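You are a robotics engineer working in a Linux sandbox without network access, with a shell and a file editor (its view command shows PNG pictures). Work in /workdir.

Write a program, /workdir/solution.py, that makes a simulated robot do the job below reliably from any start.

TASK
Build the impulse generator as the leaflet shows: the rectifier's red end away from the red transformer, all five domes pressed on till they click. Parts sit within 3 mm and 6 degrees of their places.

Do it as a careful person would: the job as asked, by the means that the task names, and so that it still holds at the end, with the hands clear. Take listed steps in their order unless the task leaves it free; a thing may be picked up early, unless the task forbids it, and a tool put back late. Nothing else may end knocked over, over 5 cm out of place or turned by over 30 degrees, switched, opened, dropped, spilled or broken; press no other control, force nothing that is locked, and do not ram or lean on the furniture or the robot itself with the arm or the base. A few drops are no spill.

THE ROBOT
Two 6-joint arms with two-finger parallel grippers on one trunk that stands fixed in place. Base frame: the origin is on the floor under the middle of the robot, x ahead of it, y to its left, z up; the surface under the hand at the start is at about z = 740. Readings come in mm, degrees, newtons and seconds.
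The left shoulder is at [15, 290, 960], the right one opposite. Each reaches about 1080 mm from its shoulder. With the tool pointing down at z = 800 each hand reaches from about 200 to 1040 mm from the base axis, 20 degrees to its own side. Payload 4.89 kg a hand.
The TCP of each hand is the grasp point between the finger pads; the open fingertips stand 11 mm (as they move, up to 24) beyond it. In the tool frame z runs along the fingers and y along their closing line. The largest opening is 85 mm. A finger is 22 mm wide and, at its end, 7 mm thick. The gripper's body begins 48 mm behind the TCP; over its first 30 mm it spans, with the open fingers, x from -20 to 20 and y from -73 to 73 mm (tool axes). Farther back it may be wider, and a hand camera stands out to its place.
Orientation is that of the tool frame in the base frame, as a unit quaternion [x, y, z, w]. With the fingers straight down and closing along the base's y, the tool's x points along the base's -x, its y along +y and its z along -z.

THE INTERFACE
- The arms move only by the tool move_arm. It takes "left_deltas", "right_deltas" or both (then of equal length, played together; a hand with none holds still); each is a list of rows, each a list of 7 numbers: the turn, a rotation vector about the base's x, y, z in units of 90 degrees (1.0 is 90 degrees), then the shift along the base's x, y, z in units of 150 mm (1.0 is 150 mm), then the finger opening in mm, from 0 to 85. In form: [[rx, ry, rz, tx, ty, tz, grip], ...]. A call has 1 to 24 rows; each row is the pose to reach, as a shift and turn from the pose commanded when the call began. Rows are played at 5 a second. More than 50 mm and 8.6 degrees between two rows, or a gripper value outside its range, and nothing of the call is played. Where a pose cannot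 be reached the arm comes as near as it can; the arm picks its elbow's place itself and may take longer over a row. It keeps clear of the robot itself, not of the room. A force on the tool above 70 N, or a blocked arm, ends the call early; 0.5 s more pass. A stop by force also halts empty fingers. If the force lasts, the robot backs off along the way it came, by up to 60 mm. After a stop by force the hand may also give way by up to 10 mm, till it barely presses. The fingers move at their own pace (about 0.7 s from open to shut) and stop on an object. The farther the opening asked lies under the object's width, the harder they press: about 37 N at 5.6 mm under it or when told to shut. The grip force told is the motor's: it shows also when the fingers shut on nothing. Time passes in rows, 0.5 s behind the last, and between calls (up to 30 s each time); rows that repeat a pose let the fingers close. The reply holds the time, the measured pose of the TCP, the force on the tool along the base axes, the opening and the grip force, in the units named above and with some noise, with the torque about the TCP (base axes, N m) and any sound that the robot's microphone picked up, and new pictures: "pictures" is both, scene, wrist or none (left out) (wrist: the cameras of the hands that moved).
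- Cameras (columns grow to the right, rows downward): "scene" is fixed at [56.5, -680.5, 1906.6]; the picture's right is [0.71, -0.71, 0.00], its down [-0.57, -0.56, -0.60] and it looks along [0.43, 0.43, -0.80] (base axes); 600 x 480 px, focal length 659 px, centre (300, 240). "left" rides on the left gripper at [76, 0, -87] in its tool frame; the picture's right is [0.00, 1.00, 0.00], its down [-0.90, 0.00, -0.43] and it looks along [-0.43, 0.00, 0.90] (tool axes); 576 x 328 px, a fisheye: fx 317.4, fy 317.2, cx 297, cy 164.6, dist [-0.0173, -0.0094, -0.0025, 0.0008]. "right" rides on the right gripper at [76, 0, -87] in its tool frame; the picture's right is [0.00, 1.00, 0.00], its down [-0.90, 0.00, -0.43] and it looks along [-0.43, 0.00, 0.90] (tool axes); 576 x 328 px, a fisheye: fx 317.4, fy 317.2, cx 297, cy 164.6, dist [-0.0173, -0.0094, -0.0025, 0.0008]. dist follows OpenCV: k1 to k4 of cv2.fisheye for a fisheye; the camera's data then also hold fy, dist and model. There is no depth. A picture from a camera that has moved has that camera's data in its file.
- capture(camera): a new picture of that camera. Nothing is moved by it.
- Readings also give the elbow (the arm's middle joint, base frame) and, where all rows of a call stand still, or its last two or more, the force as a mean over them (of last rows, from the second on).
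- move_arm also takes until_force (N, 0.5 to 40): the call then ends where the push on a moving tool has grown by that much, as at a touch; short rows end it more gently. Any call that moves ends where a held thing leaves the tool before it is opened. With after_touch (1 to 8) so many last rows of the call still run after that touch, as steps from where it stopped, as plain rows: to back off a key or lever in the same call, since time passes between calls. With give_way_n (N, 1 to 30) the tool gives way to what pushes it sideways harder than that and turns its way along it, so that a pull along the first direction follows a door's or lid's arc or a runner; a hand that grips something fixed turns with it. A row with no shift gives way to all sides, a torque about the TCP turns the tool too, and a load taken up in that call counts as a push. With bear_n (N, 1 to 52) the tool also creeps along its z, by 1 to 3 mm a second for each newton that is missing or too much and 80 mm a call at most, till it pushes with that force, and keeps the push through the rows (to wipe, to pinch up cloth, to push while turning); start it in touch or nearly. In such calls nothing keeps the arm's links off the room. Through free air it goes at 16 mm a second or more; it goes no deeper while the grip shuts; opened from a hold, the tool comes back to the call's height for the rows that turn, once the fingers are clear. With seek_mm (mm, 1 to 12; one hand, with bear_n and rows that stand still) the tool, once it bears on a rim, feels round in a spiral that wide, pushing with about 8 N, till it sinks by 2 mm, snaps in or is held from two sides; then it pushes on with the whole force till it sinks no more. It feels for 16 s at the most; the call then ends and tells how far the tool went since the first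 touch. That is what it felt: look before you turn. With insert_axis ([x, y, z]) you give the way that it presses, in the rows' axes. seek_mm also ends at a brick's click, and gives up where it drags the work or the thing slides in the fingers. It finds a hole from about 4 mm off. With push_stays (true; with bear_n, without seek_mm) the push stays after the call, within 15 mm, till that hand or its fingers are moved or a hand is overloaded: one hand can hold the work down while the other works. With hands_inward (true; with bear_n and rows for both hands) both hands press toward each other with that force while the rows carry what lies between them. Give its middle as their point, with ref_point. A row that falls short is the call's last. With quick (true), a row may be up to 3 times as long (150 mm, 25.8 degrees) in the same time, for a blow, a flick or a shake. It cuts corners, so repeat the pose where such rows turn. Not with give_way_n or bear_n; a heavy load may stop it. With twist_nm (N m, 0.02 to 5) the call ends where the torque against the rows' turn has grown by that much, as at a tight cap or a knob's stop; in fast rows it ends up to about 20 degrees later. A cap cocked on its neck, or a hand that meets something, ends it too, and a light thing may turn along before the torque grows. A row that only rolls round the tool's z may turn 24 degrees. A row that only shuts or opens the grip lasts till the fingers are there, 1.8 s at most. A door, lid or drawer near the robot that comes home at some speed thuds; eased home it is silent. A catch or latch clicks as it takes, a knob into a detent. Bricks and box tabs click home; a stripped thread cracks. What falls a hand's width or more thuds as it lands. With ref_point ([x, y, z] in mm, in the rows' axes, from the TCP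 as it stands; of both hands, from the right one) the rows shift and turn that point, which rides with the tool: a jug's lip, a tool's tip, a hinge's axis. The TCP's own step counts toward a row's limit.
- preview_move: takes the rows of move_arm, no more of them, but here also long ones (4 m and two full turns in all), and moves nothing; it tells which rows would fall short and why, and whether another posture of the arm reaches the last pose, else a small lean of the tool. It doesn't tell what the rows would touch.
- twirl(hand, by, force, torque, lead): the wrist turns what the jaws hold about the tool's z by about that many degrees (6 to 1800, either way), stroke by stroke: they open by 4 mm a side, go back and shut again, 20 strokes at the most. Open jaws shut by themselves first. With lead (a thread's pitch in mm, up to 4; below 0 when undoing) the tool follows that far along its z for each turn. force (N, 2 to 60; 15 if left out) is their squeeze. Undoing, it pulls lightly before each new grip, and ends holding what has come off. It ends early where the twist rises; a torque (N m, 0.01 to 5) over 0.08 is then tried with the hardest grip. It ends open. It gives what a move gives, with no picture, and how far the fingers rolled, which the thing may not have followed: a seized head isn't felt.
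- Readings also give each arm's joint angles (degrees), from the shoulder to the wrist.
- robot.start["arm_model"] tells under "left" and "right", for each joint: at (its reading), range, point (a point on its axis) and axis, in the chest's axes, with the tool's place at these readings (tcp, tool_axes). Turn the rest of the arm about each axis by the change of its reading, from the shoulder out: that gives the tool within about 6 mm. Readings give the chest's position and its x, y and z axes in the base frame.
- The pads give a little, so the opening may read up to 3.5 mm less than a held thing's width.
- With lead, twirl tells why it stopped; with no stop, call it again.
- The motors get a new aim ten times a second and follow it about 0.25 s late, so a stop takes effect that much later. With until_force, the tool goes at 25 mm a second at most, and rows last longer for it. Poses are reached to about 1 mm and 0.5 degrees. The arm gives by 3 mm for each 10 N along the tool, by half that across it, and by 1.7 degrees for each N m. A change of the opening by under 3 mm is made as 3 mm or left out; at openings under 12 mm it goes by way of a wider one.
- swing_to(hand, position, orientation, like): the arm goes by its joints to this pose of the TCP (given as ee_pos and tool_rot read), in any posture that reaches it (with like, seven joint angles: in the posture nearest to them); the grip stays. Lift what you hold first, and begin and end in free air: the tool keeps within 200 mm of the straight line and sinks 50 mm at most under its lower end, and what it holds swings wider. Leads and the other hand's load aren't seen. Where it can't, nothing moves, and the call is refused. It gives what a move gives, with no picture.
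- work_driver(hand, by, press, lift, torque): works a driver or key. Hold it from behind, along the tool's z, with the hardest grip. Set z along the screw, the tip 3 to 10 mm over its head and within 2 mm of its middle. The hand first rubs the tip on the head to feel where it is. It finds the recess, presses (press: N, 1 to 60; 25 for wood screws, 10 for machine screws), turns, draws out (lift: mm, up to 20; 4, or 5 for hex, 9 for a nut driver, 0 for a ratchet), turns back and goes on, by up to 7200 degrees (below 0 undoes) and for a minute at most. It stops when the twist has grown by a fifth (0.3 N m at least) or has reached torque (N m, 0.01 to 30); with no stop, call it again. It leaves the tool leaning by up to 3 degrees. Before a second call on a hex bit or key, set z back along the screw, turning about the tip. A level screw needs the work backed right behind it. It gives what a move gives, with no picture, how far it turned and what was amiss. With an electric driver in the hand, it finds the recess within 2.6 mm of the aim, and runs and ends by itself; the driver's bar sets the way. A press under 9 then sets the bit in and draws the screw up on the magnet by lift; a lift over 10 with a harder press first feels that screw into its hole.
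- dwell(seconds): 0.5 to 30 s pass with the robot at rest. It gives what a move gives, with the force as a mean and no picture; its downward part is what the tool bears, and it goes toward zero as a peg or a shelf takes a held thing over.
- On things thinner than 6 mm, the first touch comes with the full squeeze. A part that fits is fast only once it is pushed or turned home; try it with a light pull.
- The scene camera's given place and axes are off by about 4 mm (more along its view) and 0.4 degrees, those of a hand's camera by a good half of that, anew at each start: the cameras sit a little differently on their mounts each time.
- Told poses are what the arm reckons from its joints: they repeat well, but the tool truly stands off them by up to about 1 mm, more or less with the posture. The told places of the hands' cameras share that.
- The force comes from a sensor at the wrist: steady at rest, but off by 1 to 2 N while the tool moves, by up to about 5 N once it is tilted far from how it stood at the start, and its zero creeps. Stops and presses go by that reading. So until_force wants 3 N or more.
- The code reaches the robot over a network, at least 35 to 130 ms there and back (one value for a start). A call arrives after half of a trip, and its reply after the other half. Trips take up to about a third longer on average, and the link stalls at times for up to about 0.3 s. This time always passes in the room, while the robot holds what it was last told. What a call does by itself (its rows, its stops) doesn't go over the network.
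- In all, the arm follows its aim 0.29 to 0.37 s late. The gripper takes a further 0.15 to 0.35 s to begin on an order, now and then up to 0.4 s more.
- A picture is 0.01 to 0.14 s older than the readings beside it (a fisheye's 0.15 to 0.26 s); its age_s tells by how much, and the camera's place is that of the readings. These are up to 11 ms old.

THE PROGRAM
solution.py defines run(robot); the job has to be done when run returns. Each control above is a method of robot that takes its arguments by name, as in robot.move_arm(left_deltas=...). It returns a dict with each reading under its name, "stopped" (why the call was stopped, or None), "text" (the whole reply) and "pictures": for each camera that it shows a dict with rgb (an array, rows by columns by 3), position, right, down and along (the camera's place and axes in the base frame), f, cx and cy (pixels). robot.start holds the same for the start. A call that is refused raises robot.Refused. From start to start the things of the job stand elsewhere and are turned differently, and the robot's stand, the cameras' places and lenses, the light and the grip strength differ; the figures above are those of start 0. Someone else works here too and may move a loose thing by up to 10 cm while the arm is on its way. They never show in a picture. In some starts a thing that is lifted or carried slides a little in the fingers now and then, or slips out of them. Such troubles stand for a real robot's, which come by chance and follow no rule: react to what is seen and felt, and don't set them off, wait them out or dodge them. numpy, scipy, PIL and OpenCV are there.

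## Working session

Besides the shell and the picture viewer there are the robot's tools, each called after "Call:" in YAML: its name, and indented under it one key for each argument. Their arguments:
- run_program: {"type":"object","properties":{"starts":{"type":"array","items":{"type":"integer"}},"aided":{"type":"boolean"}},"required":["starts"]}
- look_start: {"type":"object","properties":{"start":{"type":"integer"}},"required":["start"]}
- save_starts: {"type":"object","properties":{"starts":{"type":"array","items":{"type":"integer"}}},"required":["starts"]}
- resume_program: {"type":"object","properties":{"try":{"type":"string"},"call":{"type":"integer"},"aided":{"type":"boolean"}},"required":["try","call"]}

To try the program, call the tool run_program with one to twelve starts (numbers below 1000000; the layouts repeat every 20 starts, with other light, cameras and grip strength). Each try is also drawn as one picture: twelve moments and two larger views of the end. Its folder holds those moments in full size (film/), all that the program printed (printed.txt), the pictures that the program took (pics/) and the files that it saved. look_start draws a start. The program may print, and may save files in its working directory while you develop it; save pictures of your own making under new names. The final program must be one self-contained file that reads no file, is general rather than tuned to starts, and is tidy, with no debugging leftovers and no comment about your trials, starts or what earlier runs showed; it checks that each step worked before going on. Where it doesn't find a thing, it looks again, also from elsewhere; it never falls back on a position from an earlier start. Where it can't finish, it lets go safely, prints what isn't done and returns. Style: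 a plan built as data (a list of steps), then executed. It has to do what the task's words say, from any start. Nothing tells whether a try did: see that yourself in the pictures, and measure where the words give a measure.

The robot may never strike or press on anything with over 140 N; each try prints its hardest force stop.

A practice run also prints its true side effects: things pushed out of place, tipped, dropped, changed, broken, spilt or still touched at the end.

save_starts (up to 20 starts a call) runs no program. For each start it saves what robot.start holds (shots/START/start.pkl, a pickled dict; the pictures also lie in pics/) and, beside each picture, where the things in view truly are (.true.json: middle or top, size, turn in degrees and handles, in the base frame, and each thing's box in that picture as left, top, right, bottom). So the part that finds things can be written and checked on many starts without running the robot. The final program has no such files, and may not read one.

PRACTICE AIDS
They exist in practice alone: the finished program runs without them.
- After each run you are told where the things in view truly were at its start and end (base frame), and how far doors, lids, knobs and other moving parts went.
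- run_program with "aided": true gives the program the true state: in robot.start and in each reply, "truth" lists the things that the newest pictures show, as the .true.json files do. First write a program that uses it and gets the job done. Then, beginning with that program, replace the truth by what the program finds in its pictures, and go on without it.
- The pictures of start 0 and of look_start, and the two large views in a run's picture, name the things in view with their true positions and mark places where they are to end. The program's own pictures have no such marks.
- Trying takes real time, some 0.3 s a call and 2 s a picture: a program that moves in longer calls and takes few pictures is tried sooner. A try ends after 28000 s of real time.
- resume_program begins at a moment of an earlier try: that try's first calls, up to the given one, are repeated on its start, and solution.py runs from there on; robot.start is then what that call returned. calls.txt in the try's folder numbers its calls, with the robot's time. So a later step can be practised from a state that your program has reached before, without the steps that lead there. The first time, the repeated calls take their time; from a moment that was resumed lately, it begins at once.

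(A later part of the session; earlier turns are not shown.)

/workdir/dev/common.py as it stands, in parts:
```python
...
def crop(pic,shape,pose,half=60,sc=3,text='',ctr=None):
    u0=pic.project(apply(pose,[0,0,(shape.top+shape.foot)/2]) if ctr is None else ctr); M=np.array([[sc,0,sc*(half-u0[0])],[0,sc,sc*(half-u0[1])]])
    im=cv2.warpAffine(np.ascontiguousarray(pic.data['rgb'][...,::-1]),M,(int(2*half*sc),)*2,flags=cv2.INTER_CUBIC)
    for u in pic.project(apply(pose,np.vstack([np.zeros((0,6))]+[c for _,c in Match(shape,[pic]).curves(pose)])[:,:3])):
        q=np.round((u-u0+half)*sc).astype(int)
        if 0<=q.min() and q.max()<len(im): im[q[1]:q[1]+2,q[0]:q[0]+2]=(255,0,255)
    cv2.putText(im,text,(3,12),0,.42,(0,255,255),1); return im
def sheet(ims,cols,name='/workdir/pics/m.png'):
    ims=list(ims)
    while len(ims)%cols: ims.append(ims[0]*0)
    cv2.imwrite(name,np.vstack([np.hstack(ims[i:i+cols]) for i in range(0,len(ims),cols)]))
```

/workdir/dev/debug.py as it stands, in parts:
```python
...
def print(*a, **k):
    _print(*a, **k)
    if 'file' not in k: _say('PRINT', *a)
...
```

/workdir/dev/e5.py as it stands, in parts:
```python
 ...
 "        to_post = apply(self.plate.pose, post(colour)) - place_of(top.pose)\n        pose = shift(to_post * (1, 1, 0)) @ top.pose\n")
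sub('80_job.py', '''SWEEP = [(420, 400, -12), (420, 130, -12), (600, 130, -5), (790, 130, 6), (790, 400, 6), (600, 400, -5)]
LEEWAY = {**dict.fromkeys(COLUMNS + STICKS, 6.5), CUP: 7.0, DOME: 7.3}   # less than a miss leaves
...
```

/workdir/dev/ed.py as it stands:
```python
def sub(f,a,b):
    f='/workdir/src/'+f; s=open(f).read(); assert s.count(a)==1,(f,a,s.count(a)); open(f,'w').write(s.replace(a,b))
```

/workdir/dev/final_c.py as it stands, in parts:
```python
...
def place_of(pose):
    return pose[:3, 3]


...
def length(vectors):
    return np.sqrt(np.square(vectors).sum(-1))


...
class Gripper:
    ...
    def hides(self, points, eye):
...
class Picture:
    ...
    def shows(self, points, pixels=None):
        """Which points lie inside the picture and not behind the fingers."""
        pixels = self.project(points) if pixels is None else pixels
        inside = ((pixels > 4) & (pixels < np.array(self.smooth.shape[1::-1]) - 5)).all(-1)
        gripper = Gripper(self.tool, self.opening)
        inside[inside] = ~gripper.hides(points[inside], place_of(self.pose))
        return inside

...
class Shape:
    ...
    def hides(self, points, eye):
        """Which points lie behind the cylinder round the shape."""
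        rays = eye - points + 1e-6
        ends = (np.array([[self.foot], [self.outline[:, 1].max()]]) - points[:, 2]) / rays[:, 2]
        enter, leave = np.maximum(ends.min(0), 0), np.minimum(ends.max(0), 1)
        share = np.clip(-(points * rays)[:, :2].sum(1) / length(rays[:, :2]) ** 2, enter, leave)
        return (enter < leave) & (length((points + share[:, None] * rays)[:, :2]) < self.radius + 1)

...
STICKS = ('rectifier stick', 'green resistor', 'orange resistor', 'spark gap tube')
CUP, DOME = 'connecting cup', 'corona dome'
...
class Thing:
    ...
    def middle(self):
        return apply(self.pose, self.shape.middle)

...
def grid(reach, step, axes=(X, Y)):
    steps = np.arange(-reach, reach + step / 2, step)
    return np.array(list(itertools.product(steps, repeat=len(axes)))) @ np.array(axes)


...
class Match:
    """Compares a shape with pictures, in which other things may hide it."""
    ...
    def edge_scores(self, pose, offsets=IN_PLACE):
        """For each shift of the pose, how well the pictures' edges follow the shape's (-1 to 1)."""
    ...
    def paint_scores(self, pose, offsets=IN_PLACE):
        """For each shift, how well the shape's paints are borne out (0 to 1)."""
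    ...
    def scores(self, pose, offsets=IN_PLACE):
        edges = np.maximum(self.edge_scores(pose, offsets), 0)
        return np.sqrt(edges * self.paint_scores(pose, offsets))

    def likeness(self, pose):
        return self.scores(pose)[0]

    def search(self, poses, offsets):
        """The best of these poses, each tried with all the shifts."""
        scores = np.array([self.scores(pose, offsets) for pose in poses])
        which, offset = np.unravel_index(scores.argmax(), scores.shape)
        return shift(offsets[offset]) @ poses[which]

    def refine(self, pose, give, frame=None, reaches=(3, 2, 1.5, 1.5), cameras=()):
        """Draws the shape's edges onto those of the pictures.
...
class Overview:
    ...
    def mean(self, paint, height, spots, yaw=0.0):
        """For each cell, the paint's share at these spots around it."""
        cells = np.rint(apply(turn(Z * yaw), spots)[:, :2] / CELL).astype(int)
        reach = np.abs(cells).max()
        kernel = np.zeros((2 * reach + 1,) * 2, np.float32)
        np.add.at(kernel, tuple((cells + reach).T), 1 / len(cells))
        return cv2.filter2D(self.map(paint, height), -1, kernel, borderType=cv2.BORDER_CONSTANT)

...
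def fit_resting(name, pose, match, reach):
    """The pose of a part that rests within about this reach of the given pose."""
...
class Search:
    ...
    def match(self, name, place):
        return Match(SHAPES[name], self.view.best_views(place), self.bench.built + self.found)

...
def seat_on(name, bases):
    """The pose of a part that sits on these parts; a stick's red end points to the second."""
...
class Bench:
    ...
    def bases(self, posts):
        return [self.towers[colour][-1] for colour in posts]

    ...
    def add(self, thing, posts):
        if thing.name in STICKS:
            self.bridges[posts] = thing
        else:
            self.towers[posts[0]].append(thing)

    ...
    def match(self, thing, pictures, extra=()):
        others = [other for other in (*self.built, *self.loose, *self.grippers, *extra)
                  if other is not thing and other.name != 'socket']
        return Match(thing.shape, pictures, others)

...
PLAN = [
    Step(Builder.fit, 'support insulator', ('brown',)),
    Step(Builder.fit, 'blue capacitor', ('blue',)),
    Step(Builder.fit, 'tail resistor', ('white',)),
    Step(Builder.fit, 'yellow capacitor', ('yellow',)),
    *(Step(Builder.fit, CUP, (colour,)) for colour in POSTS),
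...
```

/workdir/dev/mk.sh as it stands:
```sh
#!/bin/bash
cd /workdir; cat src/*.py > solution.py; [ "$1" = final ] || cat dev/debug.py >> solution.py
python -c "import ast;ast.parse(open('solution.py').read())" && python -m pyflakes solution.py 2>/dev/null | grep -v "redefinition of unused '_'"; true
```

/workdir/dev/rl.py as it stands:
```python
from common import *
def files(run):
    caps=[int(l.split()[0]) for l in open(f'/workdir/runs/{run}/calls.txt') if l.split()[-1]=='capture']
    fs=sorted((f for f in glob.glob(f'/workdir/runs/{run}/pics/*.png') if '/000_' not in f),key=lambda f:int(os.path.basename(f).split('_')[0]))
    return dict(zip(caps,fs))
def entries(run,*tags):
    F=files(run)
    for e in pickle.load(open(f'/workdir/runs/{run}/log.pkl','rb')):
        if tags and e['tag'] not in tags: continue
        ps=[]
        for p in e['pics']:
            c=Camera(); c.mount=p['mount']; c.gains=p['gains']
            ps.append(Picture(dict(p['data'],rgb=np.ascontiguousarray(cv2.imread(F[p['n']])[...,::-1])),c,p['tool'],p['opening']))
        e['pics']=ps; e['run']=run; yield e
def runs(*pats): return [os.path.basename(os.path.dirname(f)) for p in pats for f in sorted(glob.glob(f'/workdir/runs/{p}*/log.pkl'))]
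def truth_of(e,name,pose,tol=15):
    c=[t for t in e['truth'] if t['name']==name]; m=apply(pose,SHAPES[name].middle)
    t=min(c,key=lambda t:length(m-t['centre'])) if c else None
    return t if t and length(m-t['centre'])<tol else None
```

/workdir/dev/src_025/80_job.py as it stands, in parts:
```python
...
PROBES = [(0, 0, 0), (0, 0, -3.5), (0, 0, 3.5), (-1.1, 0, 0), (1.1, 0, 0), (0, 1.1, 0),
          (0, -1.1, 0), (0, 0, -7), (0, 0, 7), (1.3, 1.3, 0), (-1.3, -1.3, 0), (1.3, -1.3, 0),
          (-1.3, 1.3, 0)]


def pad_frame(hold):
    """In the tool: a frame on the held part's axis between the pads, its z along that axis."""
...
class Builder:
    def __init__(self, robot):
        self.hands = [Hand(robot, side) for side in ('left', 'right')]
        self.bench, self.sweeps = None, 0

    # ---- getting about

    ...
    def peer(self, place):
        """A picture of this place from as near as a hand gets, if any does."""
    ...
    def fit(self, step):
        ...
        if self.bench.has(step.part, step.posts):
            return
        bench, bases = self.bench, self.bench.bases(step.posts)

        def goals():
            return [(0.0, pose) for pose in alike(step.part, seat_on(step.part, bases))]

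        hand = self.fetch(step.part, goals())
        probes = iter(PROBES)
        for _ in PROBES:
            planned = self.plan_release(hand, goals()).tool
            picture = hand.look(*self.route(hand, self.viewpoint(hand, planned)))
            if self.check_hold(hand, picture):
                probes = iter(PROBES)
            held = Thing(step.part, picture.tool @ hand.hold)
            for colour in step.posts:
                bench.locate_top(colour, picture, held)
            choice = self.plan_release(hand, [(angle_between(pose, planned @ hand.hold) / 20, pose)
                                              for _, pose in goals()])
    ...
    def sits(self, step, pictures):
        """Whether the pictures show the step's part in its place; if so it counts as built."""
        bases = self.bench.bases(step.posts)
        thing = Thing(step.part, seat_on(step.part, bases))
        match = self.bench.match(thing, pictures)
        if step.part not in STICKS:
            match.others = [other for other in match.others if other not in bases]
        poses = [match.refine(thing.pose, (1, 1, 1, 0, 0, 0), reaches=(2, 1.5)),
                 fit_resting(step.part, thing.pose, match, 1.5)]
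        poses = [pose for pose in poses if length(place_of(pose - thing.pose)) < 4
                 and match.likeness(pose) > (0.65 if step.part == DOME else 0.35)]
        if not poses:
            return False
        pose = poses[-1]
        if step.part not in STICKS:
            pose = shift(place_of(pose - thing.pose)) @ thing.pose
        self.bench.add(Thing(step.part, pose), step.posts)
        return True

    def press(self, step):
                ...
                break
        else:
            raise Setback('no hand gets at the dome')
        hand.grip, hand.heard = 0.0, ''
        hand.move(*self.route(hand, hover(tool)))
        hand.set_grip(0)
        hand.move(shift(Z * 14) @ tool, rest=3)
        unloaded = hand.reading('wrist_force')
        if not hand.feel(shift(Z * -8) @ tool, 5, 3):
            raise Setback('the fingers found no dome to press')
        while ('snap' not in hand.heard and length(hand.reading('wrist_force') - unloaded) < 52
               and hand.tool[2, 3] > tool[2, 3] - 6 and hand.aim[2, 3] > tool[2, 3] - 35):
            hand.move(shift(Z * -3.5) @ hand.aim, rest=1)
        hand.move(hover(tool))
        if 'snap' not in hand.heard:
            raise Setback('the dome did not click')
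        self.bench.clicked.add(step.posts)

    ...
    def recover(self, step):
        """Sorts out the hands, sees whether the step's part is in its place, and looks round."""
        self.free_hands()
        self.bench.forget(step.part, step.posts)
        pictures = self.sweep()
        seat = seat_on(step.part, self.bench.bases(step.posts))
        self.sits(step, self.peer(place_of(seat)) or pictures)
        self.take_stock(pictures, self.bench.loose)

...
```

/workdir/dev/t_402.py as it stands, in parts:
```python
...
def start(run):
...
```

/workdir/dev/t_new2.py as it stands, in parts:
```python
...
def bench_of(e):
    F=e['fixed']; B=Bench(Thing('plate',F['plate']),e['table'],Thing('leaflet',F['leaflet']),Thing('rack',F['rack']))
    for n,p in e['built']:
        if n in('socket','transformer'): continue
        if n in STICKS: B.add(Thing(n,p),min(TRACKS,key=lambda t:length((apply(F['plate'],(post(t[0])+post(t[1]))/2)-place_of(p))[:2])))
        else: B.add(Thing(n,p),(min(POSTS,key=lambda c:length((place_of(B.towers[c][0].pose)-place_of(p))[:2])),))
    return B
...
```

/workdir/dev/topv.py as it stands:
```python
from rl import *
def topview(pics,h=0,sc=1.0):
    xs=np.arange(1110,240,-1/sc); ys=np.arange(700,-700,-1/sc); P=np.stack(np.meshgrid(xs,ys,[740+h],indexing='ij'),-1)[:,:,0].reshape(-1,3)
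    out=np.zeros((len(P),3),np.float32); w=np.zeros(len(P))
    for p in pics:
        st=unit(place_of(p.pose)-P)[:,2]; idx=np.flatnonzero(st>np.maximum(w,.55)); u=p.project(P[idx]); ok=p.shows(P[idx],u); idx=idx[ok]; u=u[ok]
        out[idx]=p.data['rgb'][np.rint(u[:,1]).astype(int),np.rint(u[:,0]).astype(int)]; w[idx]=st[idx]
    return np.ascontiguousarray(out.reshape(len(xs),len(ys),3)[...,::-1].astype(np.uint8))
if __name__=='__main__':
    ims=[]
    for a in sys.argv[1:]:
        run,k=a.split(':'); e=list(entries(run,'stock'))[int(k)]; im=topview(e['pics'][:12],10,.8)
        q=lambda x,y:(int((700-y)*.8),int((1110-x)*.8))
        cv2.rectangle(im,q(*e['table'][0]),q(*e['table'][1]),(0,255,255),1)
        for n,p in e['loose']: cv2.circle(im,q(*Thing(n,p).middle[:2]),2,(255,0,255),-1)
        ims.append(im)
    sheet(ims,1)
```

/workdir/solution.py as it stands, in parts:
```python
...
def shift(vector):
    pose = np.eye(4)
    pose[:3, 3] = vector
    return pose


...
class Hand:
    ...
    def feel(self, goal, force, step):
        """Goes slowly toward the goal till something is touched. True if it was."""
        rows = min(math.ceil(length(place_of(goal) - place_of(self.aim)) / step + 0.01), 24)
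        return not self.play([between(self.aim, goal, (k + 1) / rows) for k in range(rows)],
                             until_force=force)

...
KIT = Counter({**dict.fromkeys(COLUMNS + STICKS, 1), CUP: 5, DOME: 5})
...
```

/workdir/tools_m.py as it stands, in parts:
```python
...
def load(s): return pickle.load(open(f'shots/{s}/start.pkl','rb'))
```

```bash
cd /workdir/dev; ls ../runs/025_start412/pics | grep png | tr '\n' ' ' | sed 's/.png//g; s/_left/L/g; s/_right/R/g'| cut -c1-700; cat > t_412.py <<'E'
from t_402 import *
b,B,P,fs,mk=start('025_start412'); step=PLAN[2]; ims=[]
for st in PLAN[:2]: B.add(Thing(st.part,seat_on(st.part,B.bases(st.posts))),st.posts)
B.loose=[t for t in B.loose if t.name not in STICKS]
seat=seat_on(step.part,B.bases(step.posts))
for f in fs[18:110]:
    p=mk(f)
    if length((place_of(p.tool)-place_of(seat))[:2])<5:
        thing=Thing(step.part,seat); m=B.match(thing,[p])
        ps=[m.refine(thing.pose,(1,1,1,0,0,0),reaches=(2,1.5)),fit_resting(step.part,thing.pose,m,1.5)]
        print(p.n,p.side,place_of(p.tool).round(),[(round(m.likeness(q),2),round(m.edge_scores(q)[0],2),round(m.paint_scores(q)[0],2),round(length(place_of(q-seat)),1)) for q in ps]); ims.append(crop(p,thing.shape,ps[1],90,2.5,str(p.n)))
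sheet(ims[:3],3)
E
python t_412.py
```

```text
000L 000R 000_scene 005L 008L 010L 013L 015L 018L 021R 024R 026R 029R 031R 034R 038L 040L 043L 047R 049R 052R 055R 057R 070L 072L 075L 077L 079L 082L 085R 087R 090R 092R 094R 096R 100L 103L 105L 109R 111R 119R 128R 131R 133R 142R 151R 154L 161L 170L 172L 180L 188L 191L 201L 204L 206L 208L 210L 212L 215R 217R 219R 222R 224R 226R 229R 233L 240L 249L 251L 262L 264L 266L 268L 270L 272L 275R 278R 280R 282R 284R 286R 289L 292L 294L 297R 300L 303L 310L 318L 322R 329R 337R 340R 348R 356R 360L 368L 377L 385L 388L 390L 392L 394L 396L 398L 401R 404R 406R 408R 410R 412R 415R 418L 427L 435L 443L 446L 448L 451L 453L 455L 457L 460R 462R 464R 466R 468R 470R 473R 476L 485L 493L 501L 505L 507L 509L 511L 513L 
229 right [589. -95. 900.] [(np.float64(0.0), np.float64(-0.01), np.float64(0.87), np.float64(0.6)), (np.float64(0.38), np.float64(0.16), np.float64(0.91), np.float64(3.6))]
```

View /workdir/pics/m.png

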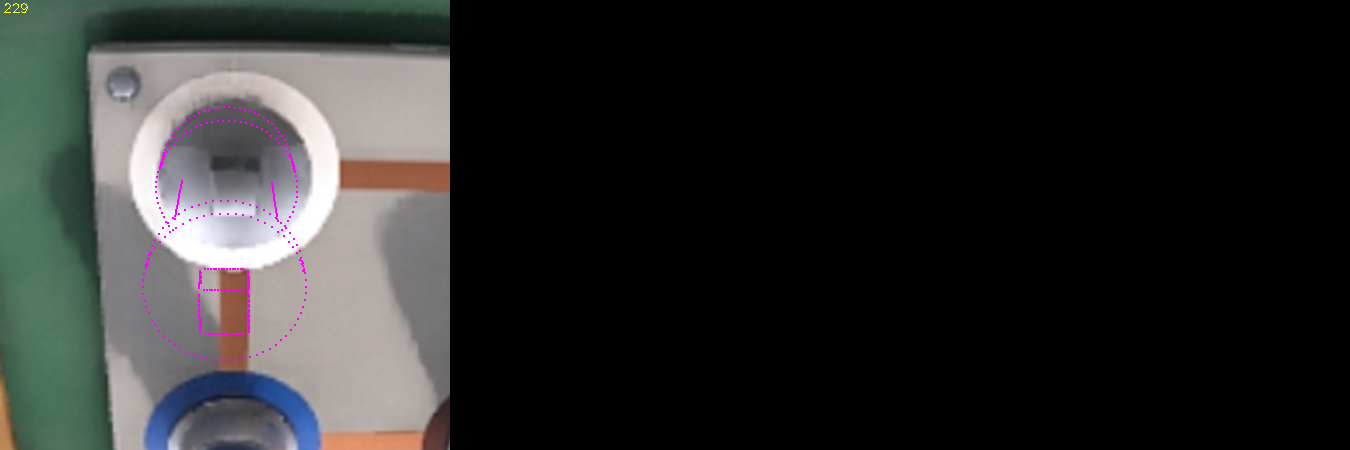

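```bash
cd /workdir/dev; cat > t_sits.py <<'E'
from t_new2 import *
res=[]
for run in runs(*sys.argv[2:]):
    e0=next(entries(run,'stock')); E=[e for e in entries(run,'sits')]
    seats=[(e['name'],e['seat'],e['bases'],e['call']) for e in E if e['ok']]
    for e in E:
        B=bench_of(dict(e0,built=e['built'])); p=e['pics'][-1]
        if len(e['pics'])>1: continue
        for name,seat,bases,call in seats:
            thing=Thing(name,seat); d=length((place_of(p.tool)-thing.middle)[:2])
            if d>120 or p.shows(thing.hull).mean()<.8: continue
            there=call<=e['call']
            over=[t for t in B.built if length((t.middle-thing.middle)[:2])<8 and t.middle[2]>thing.middle[2]+8]
            if over or (name in STICKS and any(t.name==DOME for t in B.built)): continue
            others=[t for t in B.built if t.name!='socket' and length((t.middle-thing.middle)[:2])>8]
            m=Match(thing.shape,[p],others)
            ps=[m.refine(thing.pose,(1,1,1,0,0,0),reaches=(2,1.5)),fit_resting(name,thing.pose,m,1.5)]
            res.append((run,e['call'],name,there,call==e['call'],[(m.likeness(q),m.edge_scores(q)[0],length(place_of(q-seat))) for q in ps]))
pickle.dump(res,open(sys.argv[1],'wb'))
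E
ls ../runs | grep 023; R=($(ls ../runs | grep 023)); python t_sits.py /tmp/s1.pkl ${R[@]:0:4} & sleep 5; python t_sits.py /tmp/s2.pkl ${R[@]:4}; wait
cat > t_sits2.py <<'E'
import pickle,numpy as np
R=pickle.load(open('/tmp/s1.pkl','rb'))+pickle.load(open('/tmp/s2.pkl','rb'))
best=lambda r:max([(l,e,d) for l,e,d in r[5] if d<4],default=(0,0,0))
for n in dict.fromkeys(r[2] for r in R):
    own=sorted(best(r)[0] for r in R if r[2]==n and r[4]); pos=sorted(best(r)[0] for r in R if r[2]==n and r[3] and not r[4]); neg=sorted(best(r)[0] for r in R if r[2]==n and not r[3])
    print(f'{n:18}',len(own),np.round(own[:3],2),len(pos),np.round(pos[:3],2),'neg',len(neg),np.round(neg[-4:],2),'maxoff',round(max(best(r)[2] for r in R if r[2]==n and r[4]),1))
E
python t_sits2.py
python - <<'E'
import glob,re,collections,numpy as np
D=collections.defaultdict(list)
for f in glob.glob('/workdir/runs/0[12]*/log.txt'):
    if int(f.split('/')[-2][:3])<17: continue
    n=None
    for l in open(f):
        m=re.search(r'STEP \w+ the (.*) at',l)
        if m: n=m[1]
        m=re.search(r'sits True off seat .* like ([\d.]+)',l)
        if m: D[n].append(float(m[1]))
for n,v in D.items(): print(f'{n:18}',len(v),sorted(v)[:5],np.median(v))
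E
```

```text
023_start303
023_start308
023_start309
023_start311
023_start312
023_start313
023_start314
023_start316
support insulator  8 [0.44 0.44 0.45] 20 [0.42 0.44 0.44] neg 1 [0.13] maxoff 1.7
blue capacitor     8 [0.44 0.46 0.47] 12 [0.44 0.47 0.48] neg 8 [0.04 0.08 0.1  0.12] maxoff 0.6
connecting cup     40 [0.58 0.61 0.62] 181 [0.54 0.55 0.55] neg 88 [0.18 0.19 0.19 0.22] maxoff 1.2
green resistor     8 [0.62 0.66 0.66] 9 [0.57 0.58 0.58] neg 33 [0.14 0.15 0.17 0.17] maxoff 3.4
corona dome        39 [0.69 0.7  0.71] 36 [0.57 0.6  0.72] neg 269 [0.69 0.73 0.77 0.77] maxoff 2.1
spark gap tube     8 [0.56 0.58 0.61] 4 [0.49 0.53 0.55] neg 48 [0.21 0.21 0.21 0.22] maxoff 1.2
tail resistor      8 [0.68 0.7  0.7 ] 7 [0.71 0.72 0.73] neg 0 [] maxoff 1.4
yellow capacitor   8 [0.46 0.47 0.47] 9 [0.46 0.47 0.47] neg 6 [0.   0.06 0.18 0.21] maxoff 1.6
rectifier stick    8 [0.59 0.6  0.61] 4 [0.41 0.42 0.5 ] neg 25 [0.13 0.14 0.15 0.17] maxoff 2.8
orange resistor    8 [0.51 0.53 0.54] 0 [] neg 48 [0.18 0.2  0.21 0.23] maxoff 2.9
support insulator  52 [0.43, 0.43, 0.43, 0.44, 0.44] 0.46
blue capacitor     50 [0.4, 0.43, 0.44, 0.45, 0.45] 0.48
tail resistor      50 [0.54, 0.67, 0.68, 0.68, 0.69] 0.76
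yellow capacitor   49 [0.38, 0.39, 0.43, 0.45, 0.45] 0.48
connecting cup     240 [0.48, 0.53, 0.55, 0.55, 0.56] 0.66
rectifier stick    44 [0.51, 0.54, 0.56, 0.56, 0.56] 0.61
green resistor     44 [0.55, 0.55, 0.58, 0.58, 0.6] 0.64
spark gap tube     42 [0.5, 0.5, 0.52, 0.52, 0.53] 0.59
orange resistor    42 [0.42, 0.45, 0.45, 0.46, 0.46] 0.585
corona dome        207 [0.69, 0.69, 0.69, 0.7, 0.7] 0.81
```

```bash
cd /workdir/dev; python - <<'E'
s=open('t_sits.py').read()
s=s.replace("            res.append((run,e['call'],name,there,call==e['call'],[(m.likeness(q),m.edge_scores(q)[0],length(place_of(q-seat))) for q in ps]))",
"""            base=Thing(*bases[0]); o=R(); o.hides=lambda pts,eye:~thing.hides(pts,eye)
            mb=Match(base.shape,[p],others+[o]); hasbase=any(length(t.middle-base.middle)<6 for t in B.built)
            res.append((run,e['call'],name,there,call==e['call'],[(m.likeness(q),m.edge_scores(q)[0],length(place_of(q-seat))) for q in ps],mb.edge_scores(base.pose,grid(1.5,.5)).max(),mb.scores(base.pose,grid(1.5,.5)).max(),hasbase,crop(p,thing.shape,ps[1],80,1.5,f'{run[-3:]} {e["call"]} {there}') if name==DOME else None))""")
open('t_sits.py','w').write(s)
E
R=($(ls ../runs | grep 023)); python t_sits.py /tmp/s1.pkl ${R[@]:0:4} & sleep 5; python t_sits.py /tmp/s2.pkl ${R[@]:4}; wait
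cat > t_sits2.py <<'E'
from common import *
R=pickle.load(open('/tmp/s1.pkl','rb'))+pickle.load(open('/tmp/s2.pkl','rb'))
best=lambda r:max([(l,e,d) for l,e,d in r[5] if d<4],default=(0,0,0))
for n in dict.fromkeys(r[2] for r in R):
    if n in STICKS: continue
    f=lambda r:(round(best(r)[1]-r[6],2),round(best(r)[0],2),round(best(r)[1],2),round(r[6],2))
    pos=sorted(f(r) for r in R if r[2]==n and r[3]); neg=sorted(f(r) for r in R if r[2]==n and not r[3] and r[8])
    print(f'{n:18}',len(pos),np.array(pos[:3]).tolist(),'neg',len(neg),np.array(neg[-5:]).tolist())
D=sorted((r for r in R if r[2]==DOME and not r[3]),key=lambda r:-best(r)[0])[:6]+sorted((r for r in R if r[2]==DOME and r[3]),key=lambda r:best(r)[0])[:4]
print([round(best(r)[0],2) for r in D]); sheet([r[9] for r in D],5)
E
python t_sits2.py
```

```text
support insulator  28 [[0.32, 0.42, 0.45, 0.13], [0.32, 0.63, 0.42, 0.09], [0.36, 0.44, 0.49, 0.13]] neg 1 [[-0.74, 0.13, 0.06, 0.8]]
blue capacitor     20 [[0.4, 0.64, 0.45, 0.05], [0.44, 0.44, 0.5, 0.06], [0.45, 0.71, 0.56, 0.11]] neg 8 [[-0.59, 0.1, 0.07, 0.66], [-0.58, 0.12, 0.07, 0.65], [-0.55, 0.04, 0.04, 0.6], [-0.54, 0.0, -0.03, 0.51], [-0.53, 0.0, -0.07, 0.46]]
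connecting cup     221 [[-0.05, 0.55, 0.39, 0.45], [-0.02, 0.55, 0.38, 0.4], [-0.01, 0.58, 0.39, 0.41]] neg 76 [[-0.43, 0.12, 0.09, 0.52], [-0.42, 0.15, 0.11, 0.53], [-0.42, 0.19, 0.14, 0.56], [-0.38, 0.1, 0.06, 0.45], [-0.37, 0.12, 0.09, 0.46]]
corona dome        75 [[0.2, 0.57, 0.33, 0.13], [0.2, 0.71, 0.52, 0.32], [0.28, 0.6, 0.37, 0.09]] neg 187 [[0.06, 0.66, 0.48, 0.42], [0.06, 0.69, 0.51, 0.45], [0.08, 0.73, 0.59, 0.51], [0.11, 0.77, 0.64, 0.53], [0.19, 0.77, 0.62, 0.43]]
tail resistor      15 [[0.32, 0.73, 0.54, 0.22], [0.36, 0.7, 0.5, 0.14], [0.39, 0.71, 0.52, 0.13]] neg 0 []
yellow capacitor   17 [[0.42, 0.47, 0.55, 0.14], [0.46, 0.69, 0.5, 0.04], [0.47, 0.47, 0.58, 0.1]] neg 6 [[-0.7, 0.0, -0.04, 0.66], [-0.66, 0.0, -0.02, 0.64], [-0.61, 0.18, 0.08, 0.69], [-0.53, 0.06, 0.01, 0.54], [-0.46, 0.21, 0.12, 0.58]]
[np.float64(0.77), np.float64(0.77), np.float64(0.73), np.float64(0.69), np.float64(0.69), np.float64(0.68), np.float64(0.57), np.float64(0.6), np.float64(0.69), np.float64(0.7)]
```

View /workdir/pics/m.png

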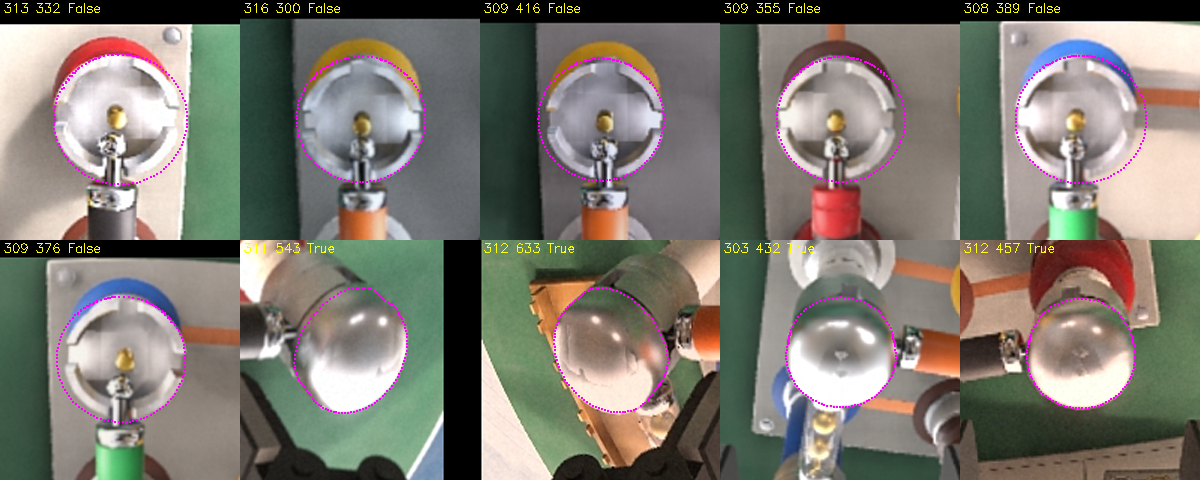

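```bash
cd /workdir/dev; python - <<'E'
from ed import sub
sub('80_job.py','''          (-1.3, 1.3, 0)]
''','''          (-1.3, 1.3, 0)]
# The likeness that shows a part on its seat; grey parts need more, as the empty seat is grey too.
SEATED = {**dict.fromkeys(KIT, 0.35), 'tail resistor': 0.5, DOME: 0.65}
''')
sub('80_job.py','''match.likeness(pose) > (0.65 if step.part == DOME else 0.35)]''','''match.likeness(pose) > SEATED[step.part]]''')
sub('80_job.py','''        self.bench, self.sweeps = None, 0
''','''        self.bench, self.sweeps = None, 0
        self.delivered = None                   # the part last brought to its posts, and these
''')
sub('80_job.py','''                probes = iter(PROBES)
            held =''','''                probes = iter(PROBES)
            self.delivered = step.part, step.posts
            held =''')
sub('80_job.py','''        if not hand.feel(shift(Z * -8) @ tool, 5, 3):
''','''        if not hand.feel(shift(Z * -8) @ tool, 5, 3):
            self.delivered = None
''')
sub('80_job.py','''        seat = seat_on(step.part, self.bench.bases(step.posts))
        self.sits(step, self.peer(place_of(seat)) or pictures)
''','''        if self.delivered == (step.part, step.posts):
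            seat = seat_on(step.part, self.bench.bases(step.posts))
            self.sits(step, self.peer(place_of(seat)) or pictures)
''')
E
cd ..; bash dev/mk.sh final; python dev/lint.py; awk 'length>100' src/*.py; cp solution.py dev/final_d.py; rm -rf dev/src_026; cp -r src dev/src_026; python - <<'E'
import cv2,numpy as np,glob,os
d='/workdir/runs/025_start412/pics/'
fs=sorted((f for f in glob.glob(d+'*.png')),key=lambda f:int(os.path.basename(f).split('_')[0]))
print([os.path.basename(f) for f in fs[-6:]])
ims=[cv2.imread(f) for f in fs[-4:]]
cv2.imwrite('/workdir/pics/m412.png',np.vstack([np.hstack(ims[i:i+2]) for i in (0,2)]))
E
```

```text
unused globals set()
unused methods set()
unused attrs set()
unused in hides {'eye'}
['873_right.png', '876_right.png', '880_left.png', '888_left.png', '896_left.png', '904_left.png']
```

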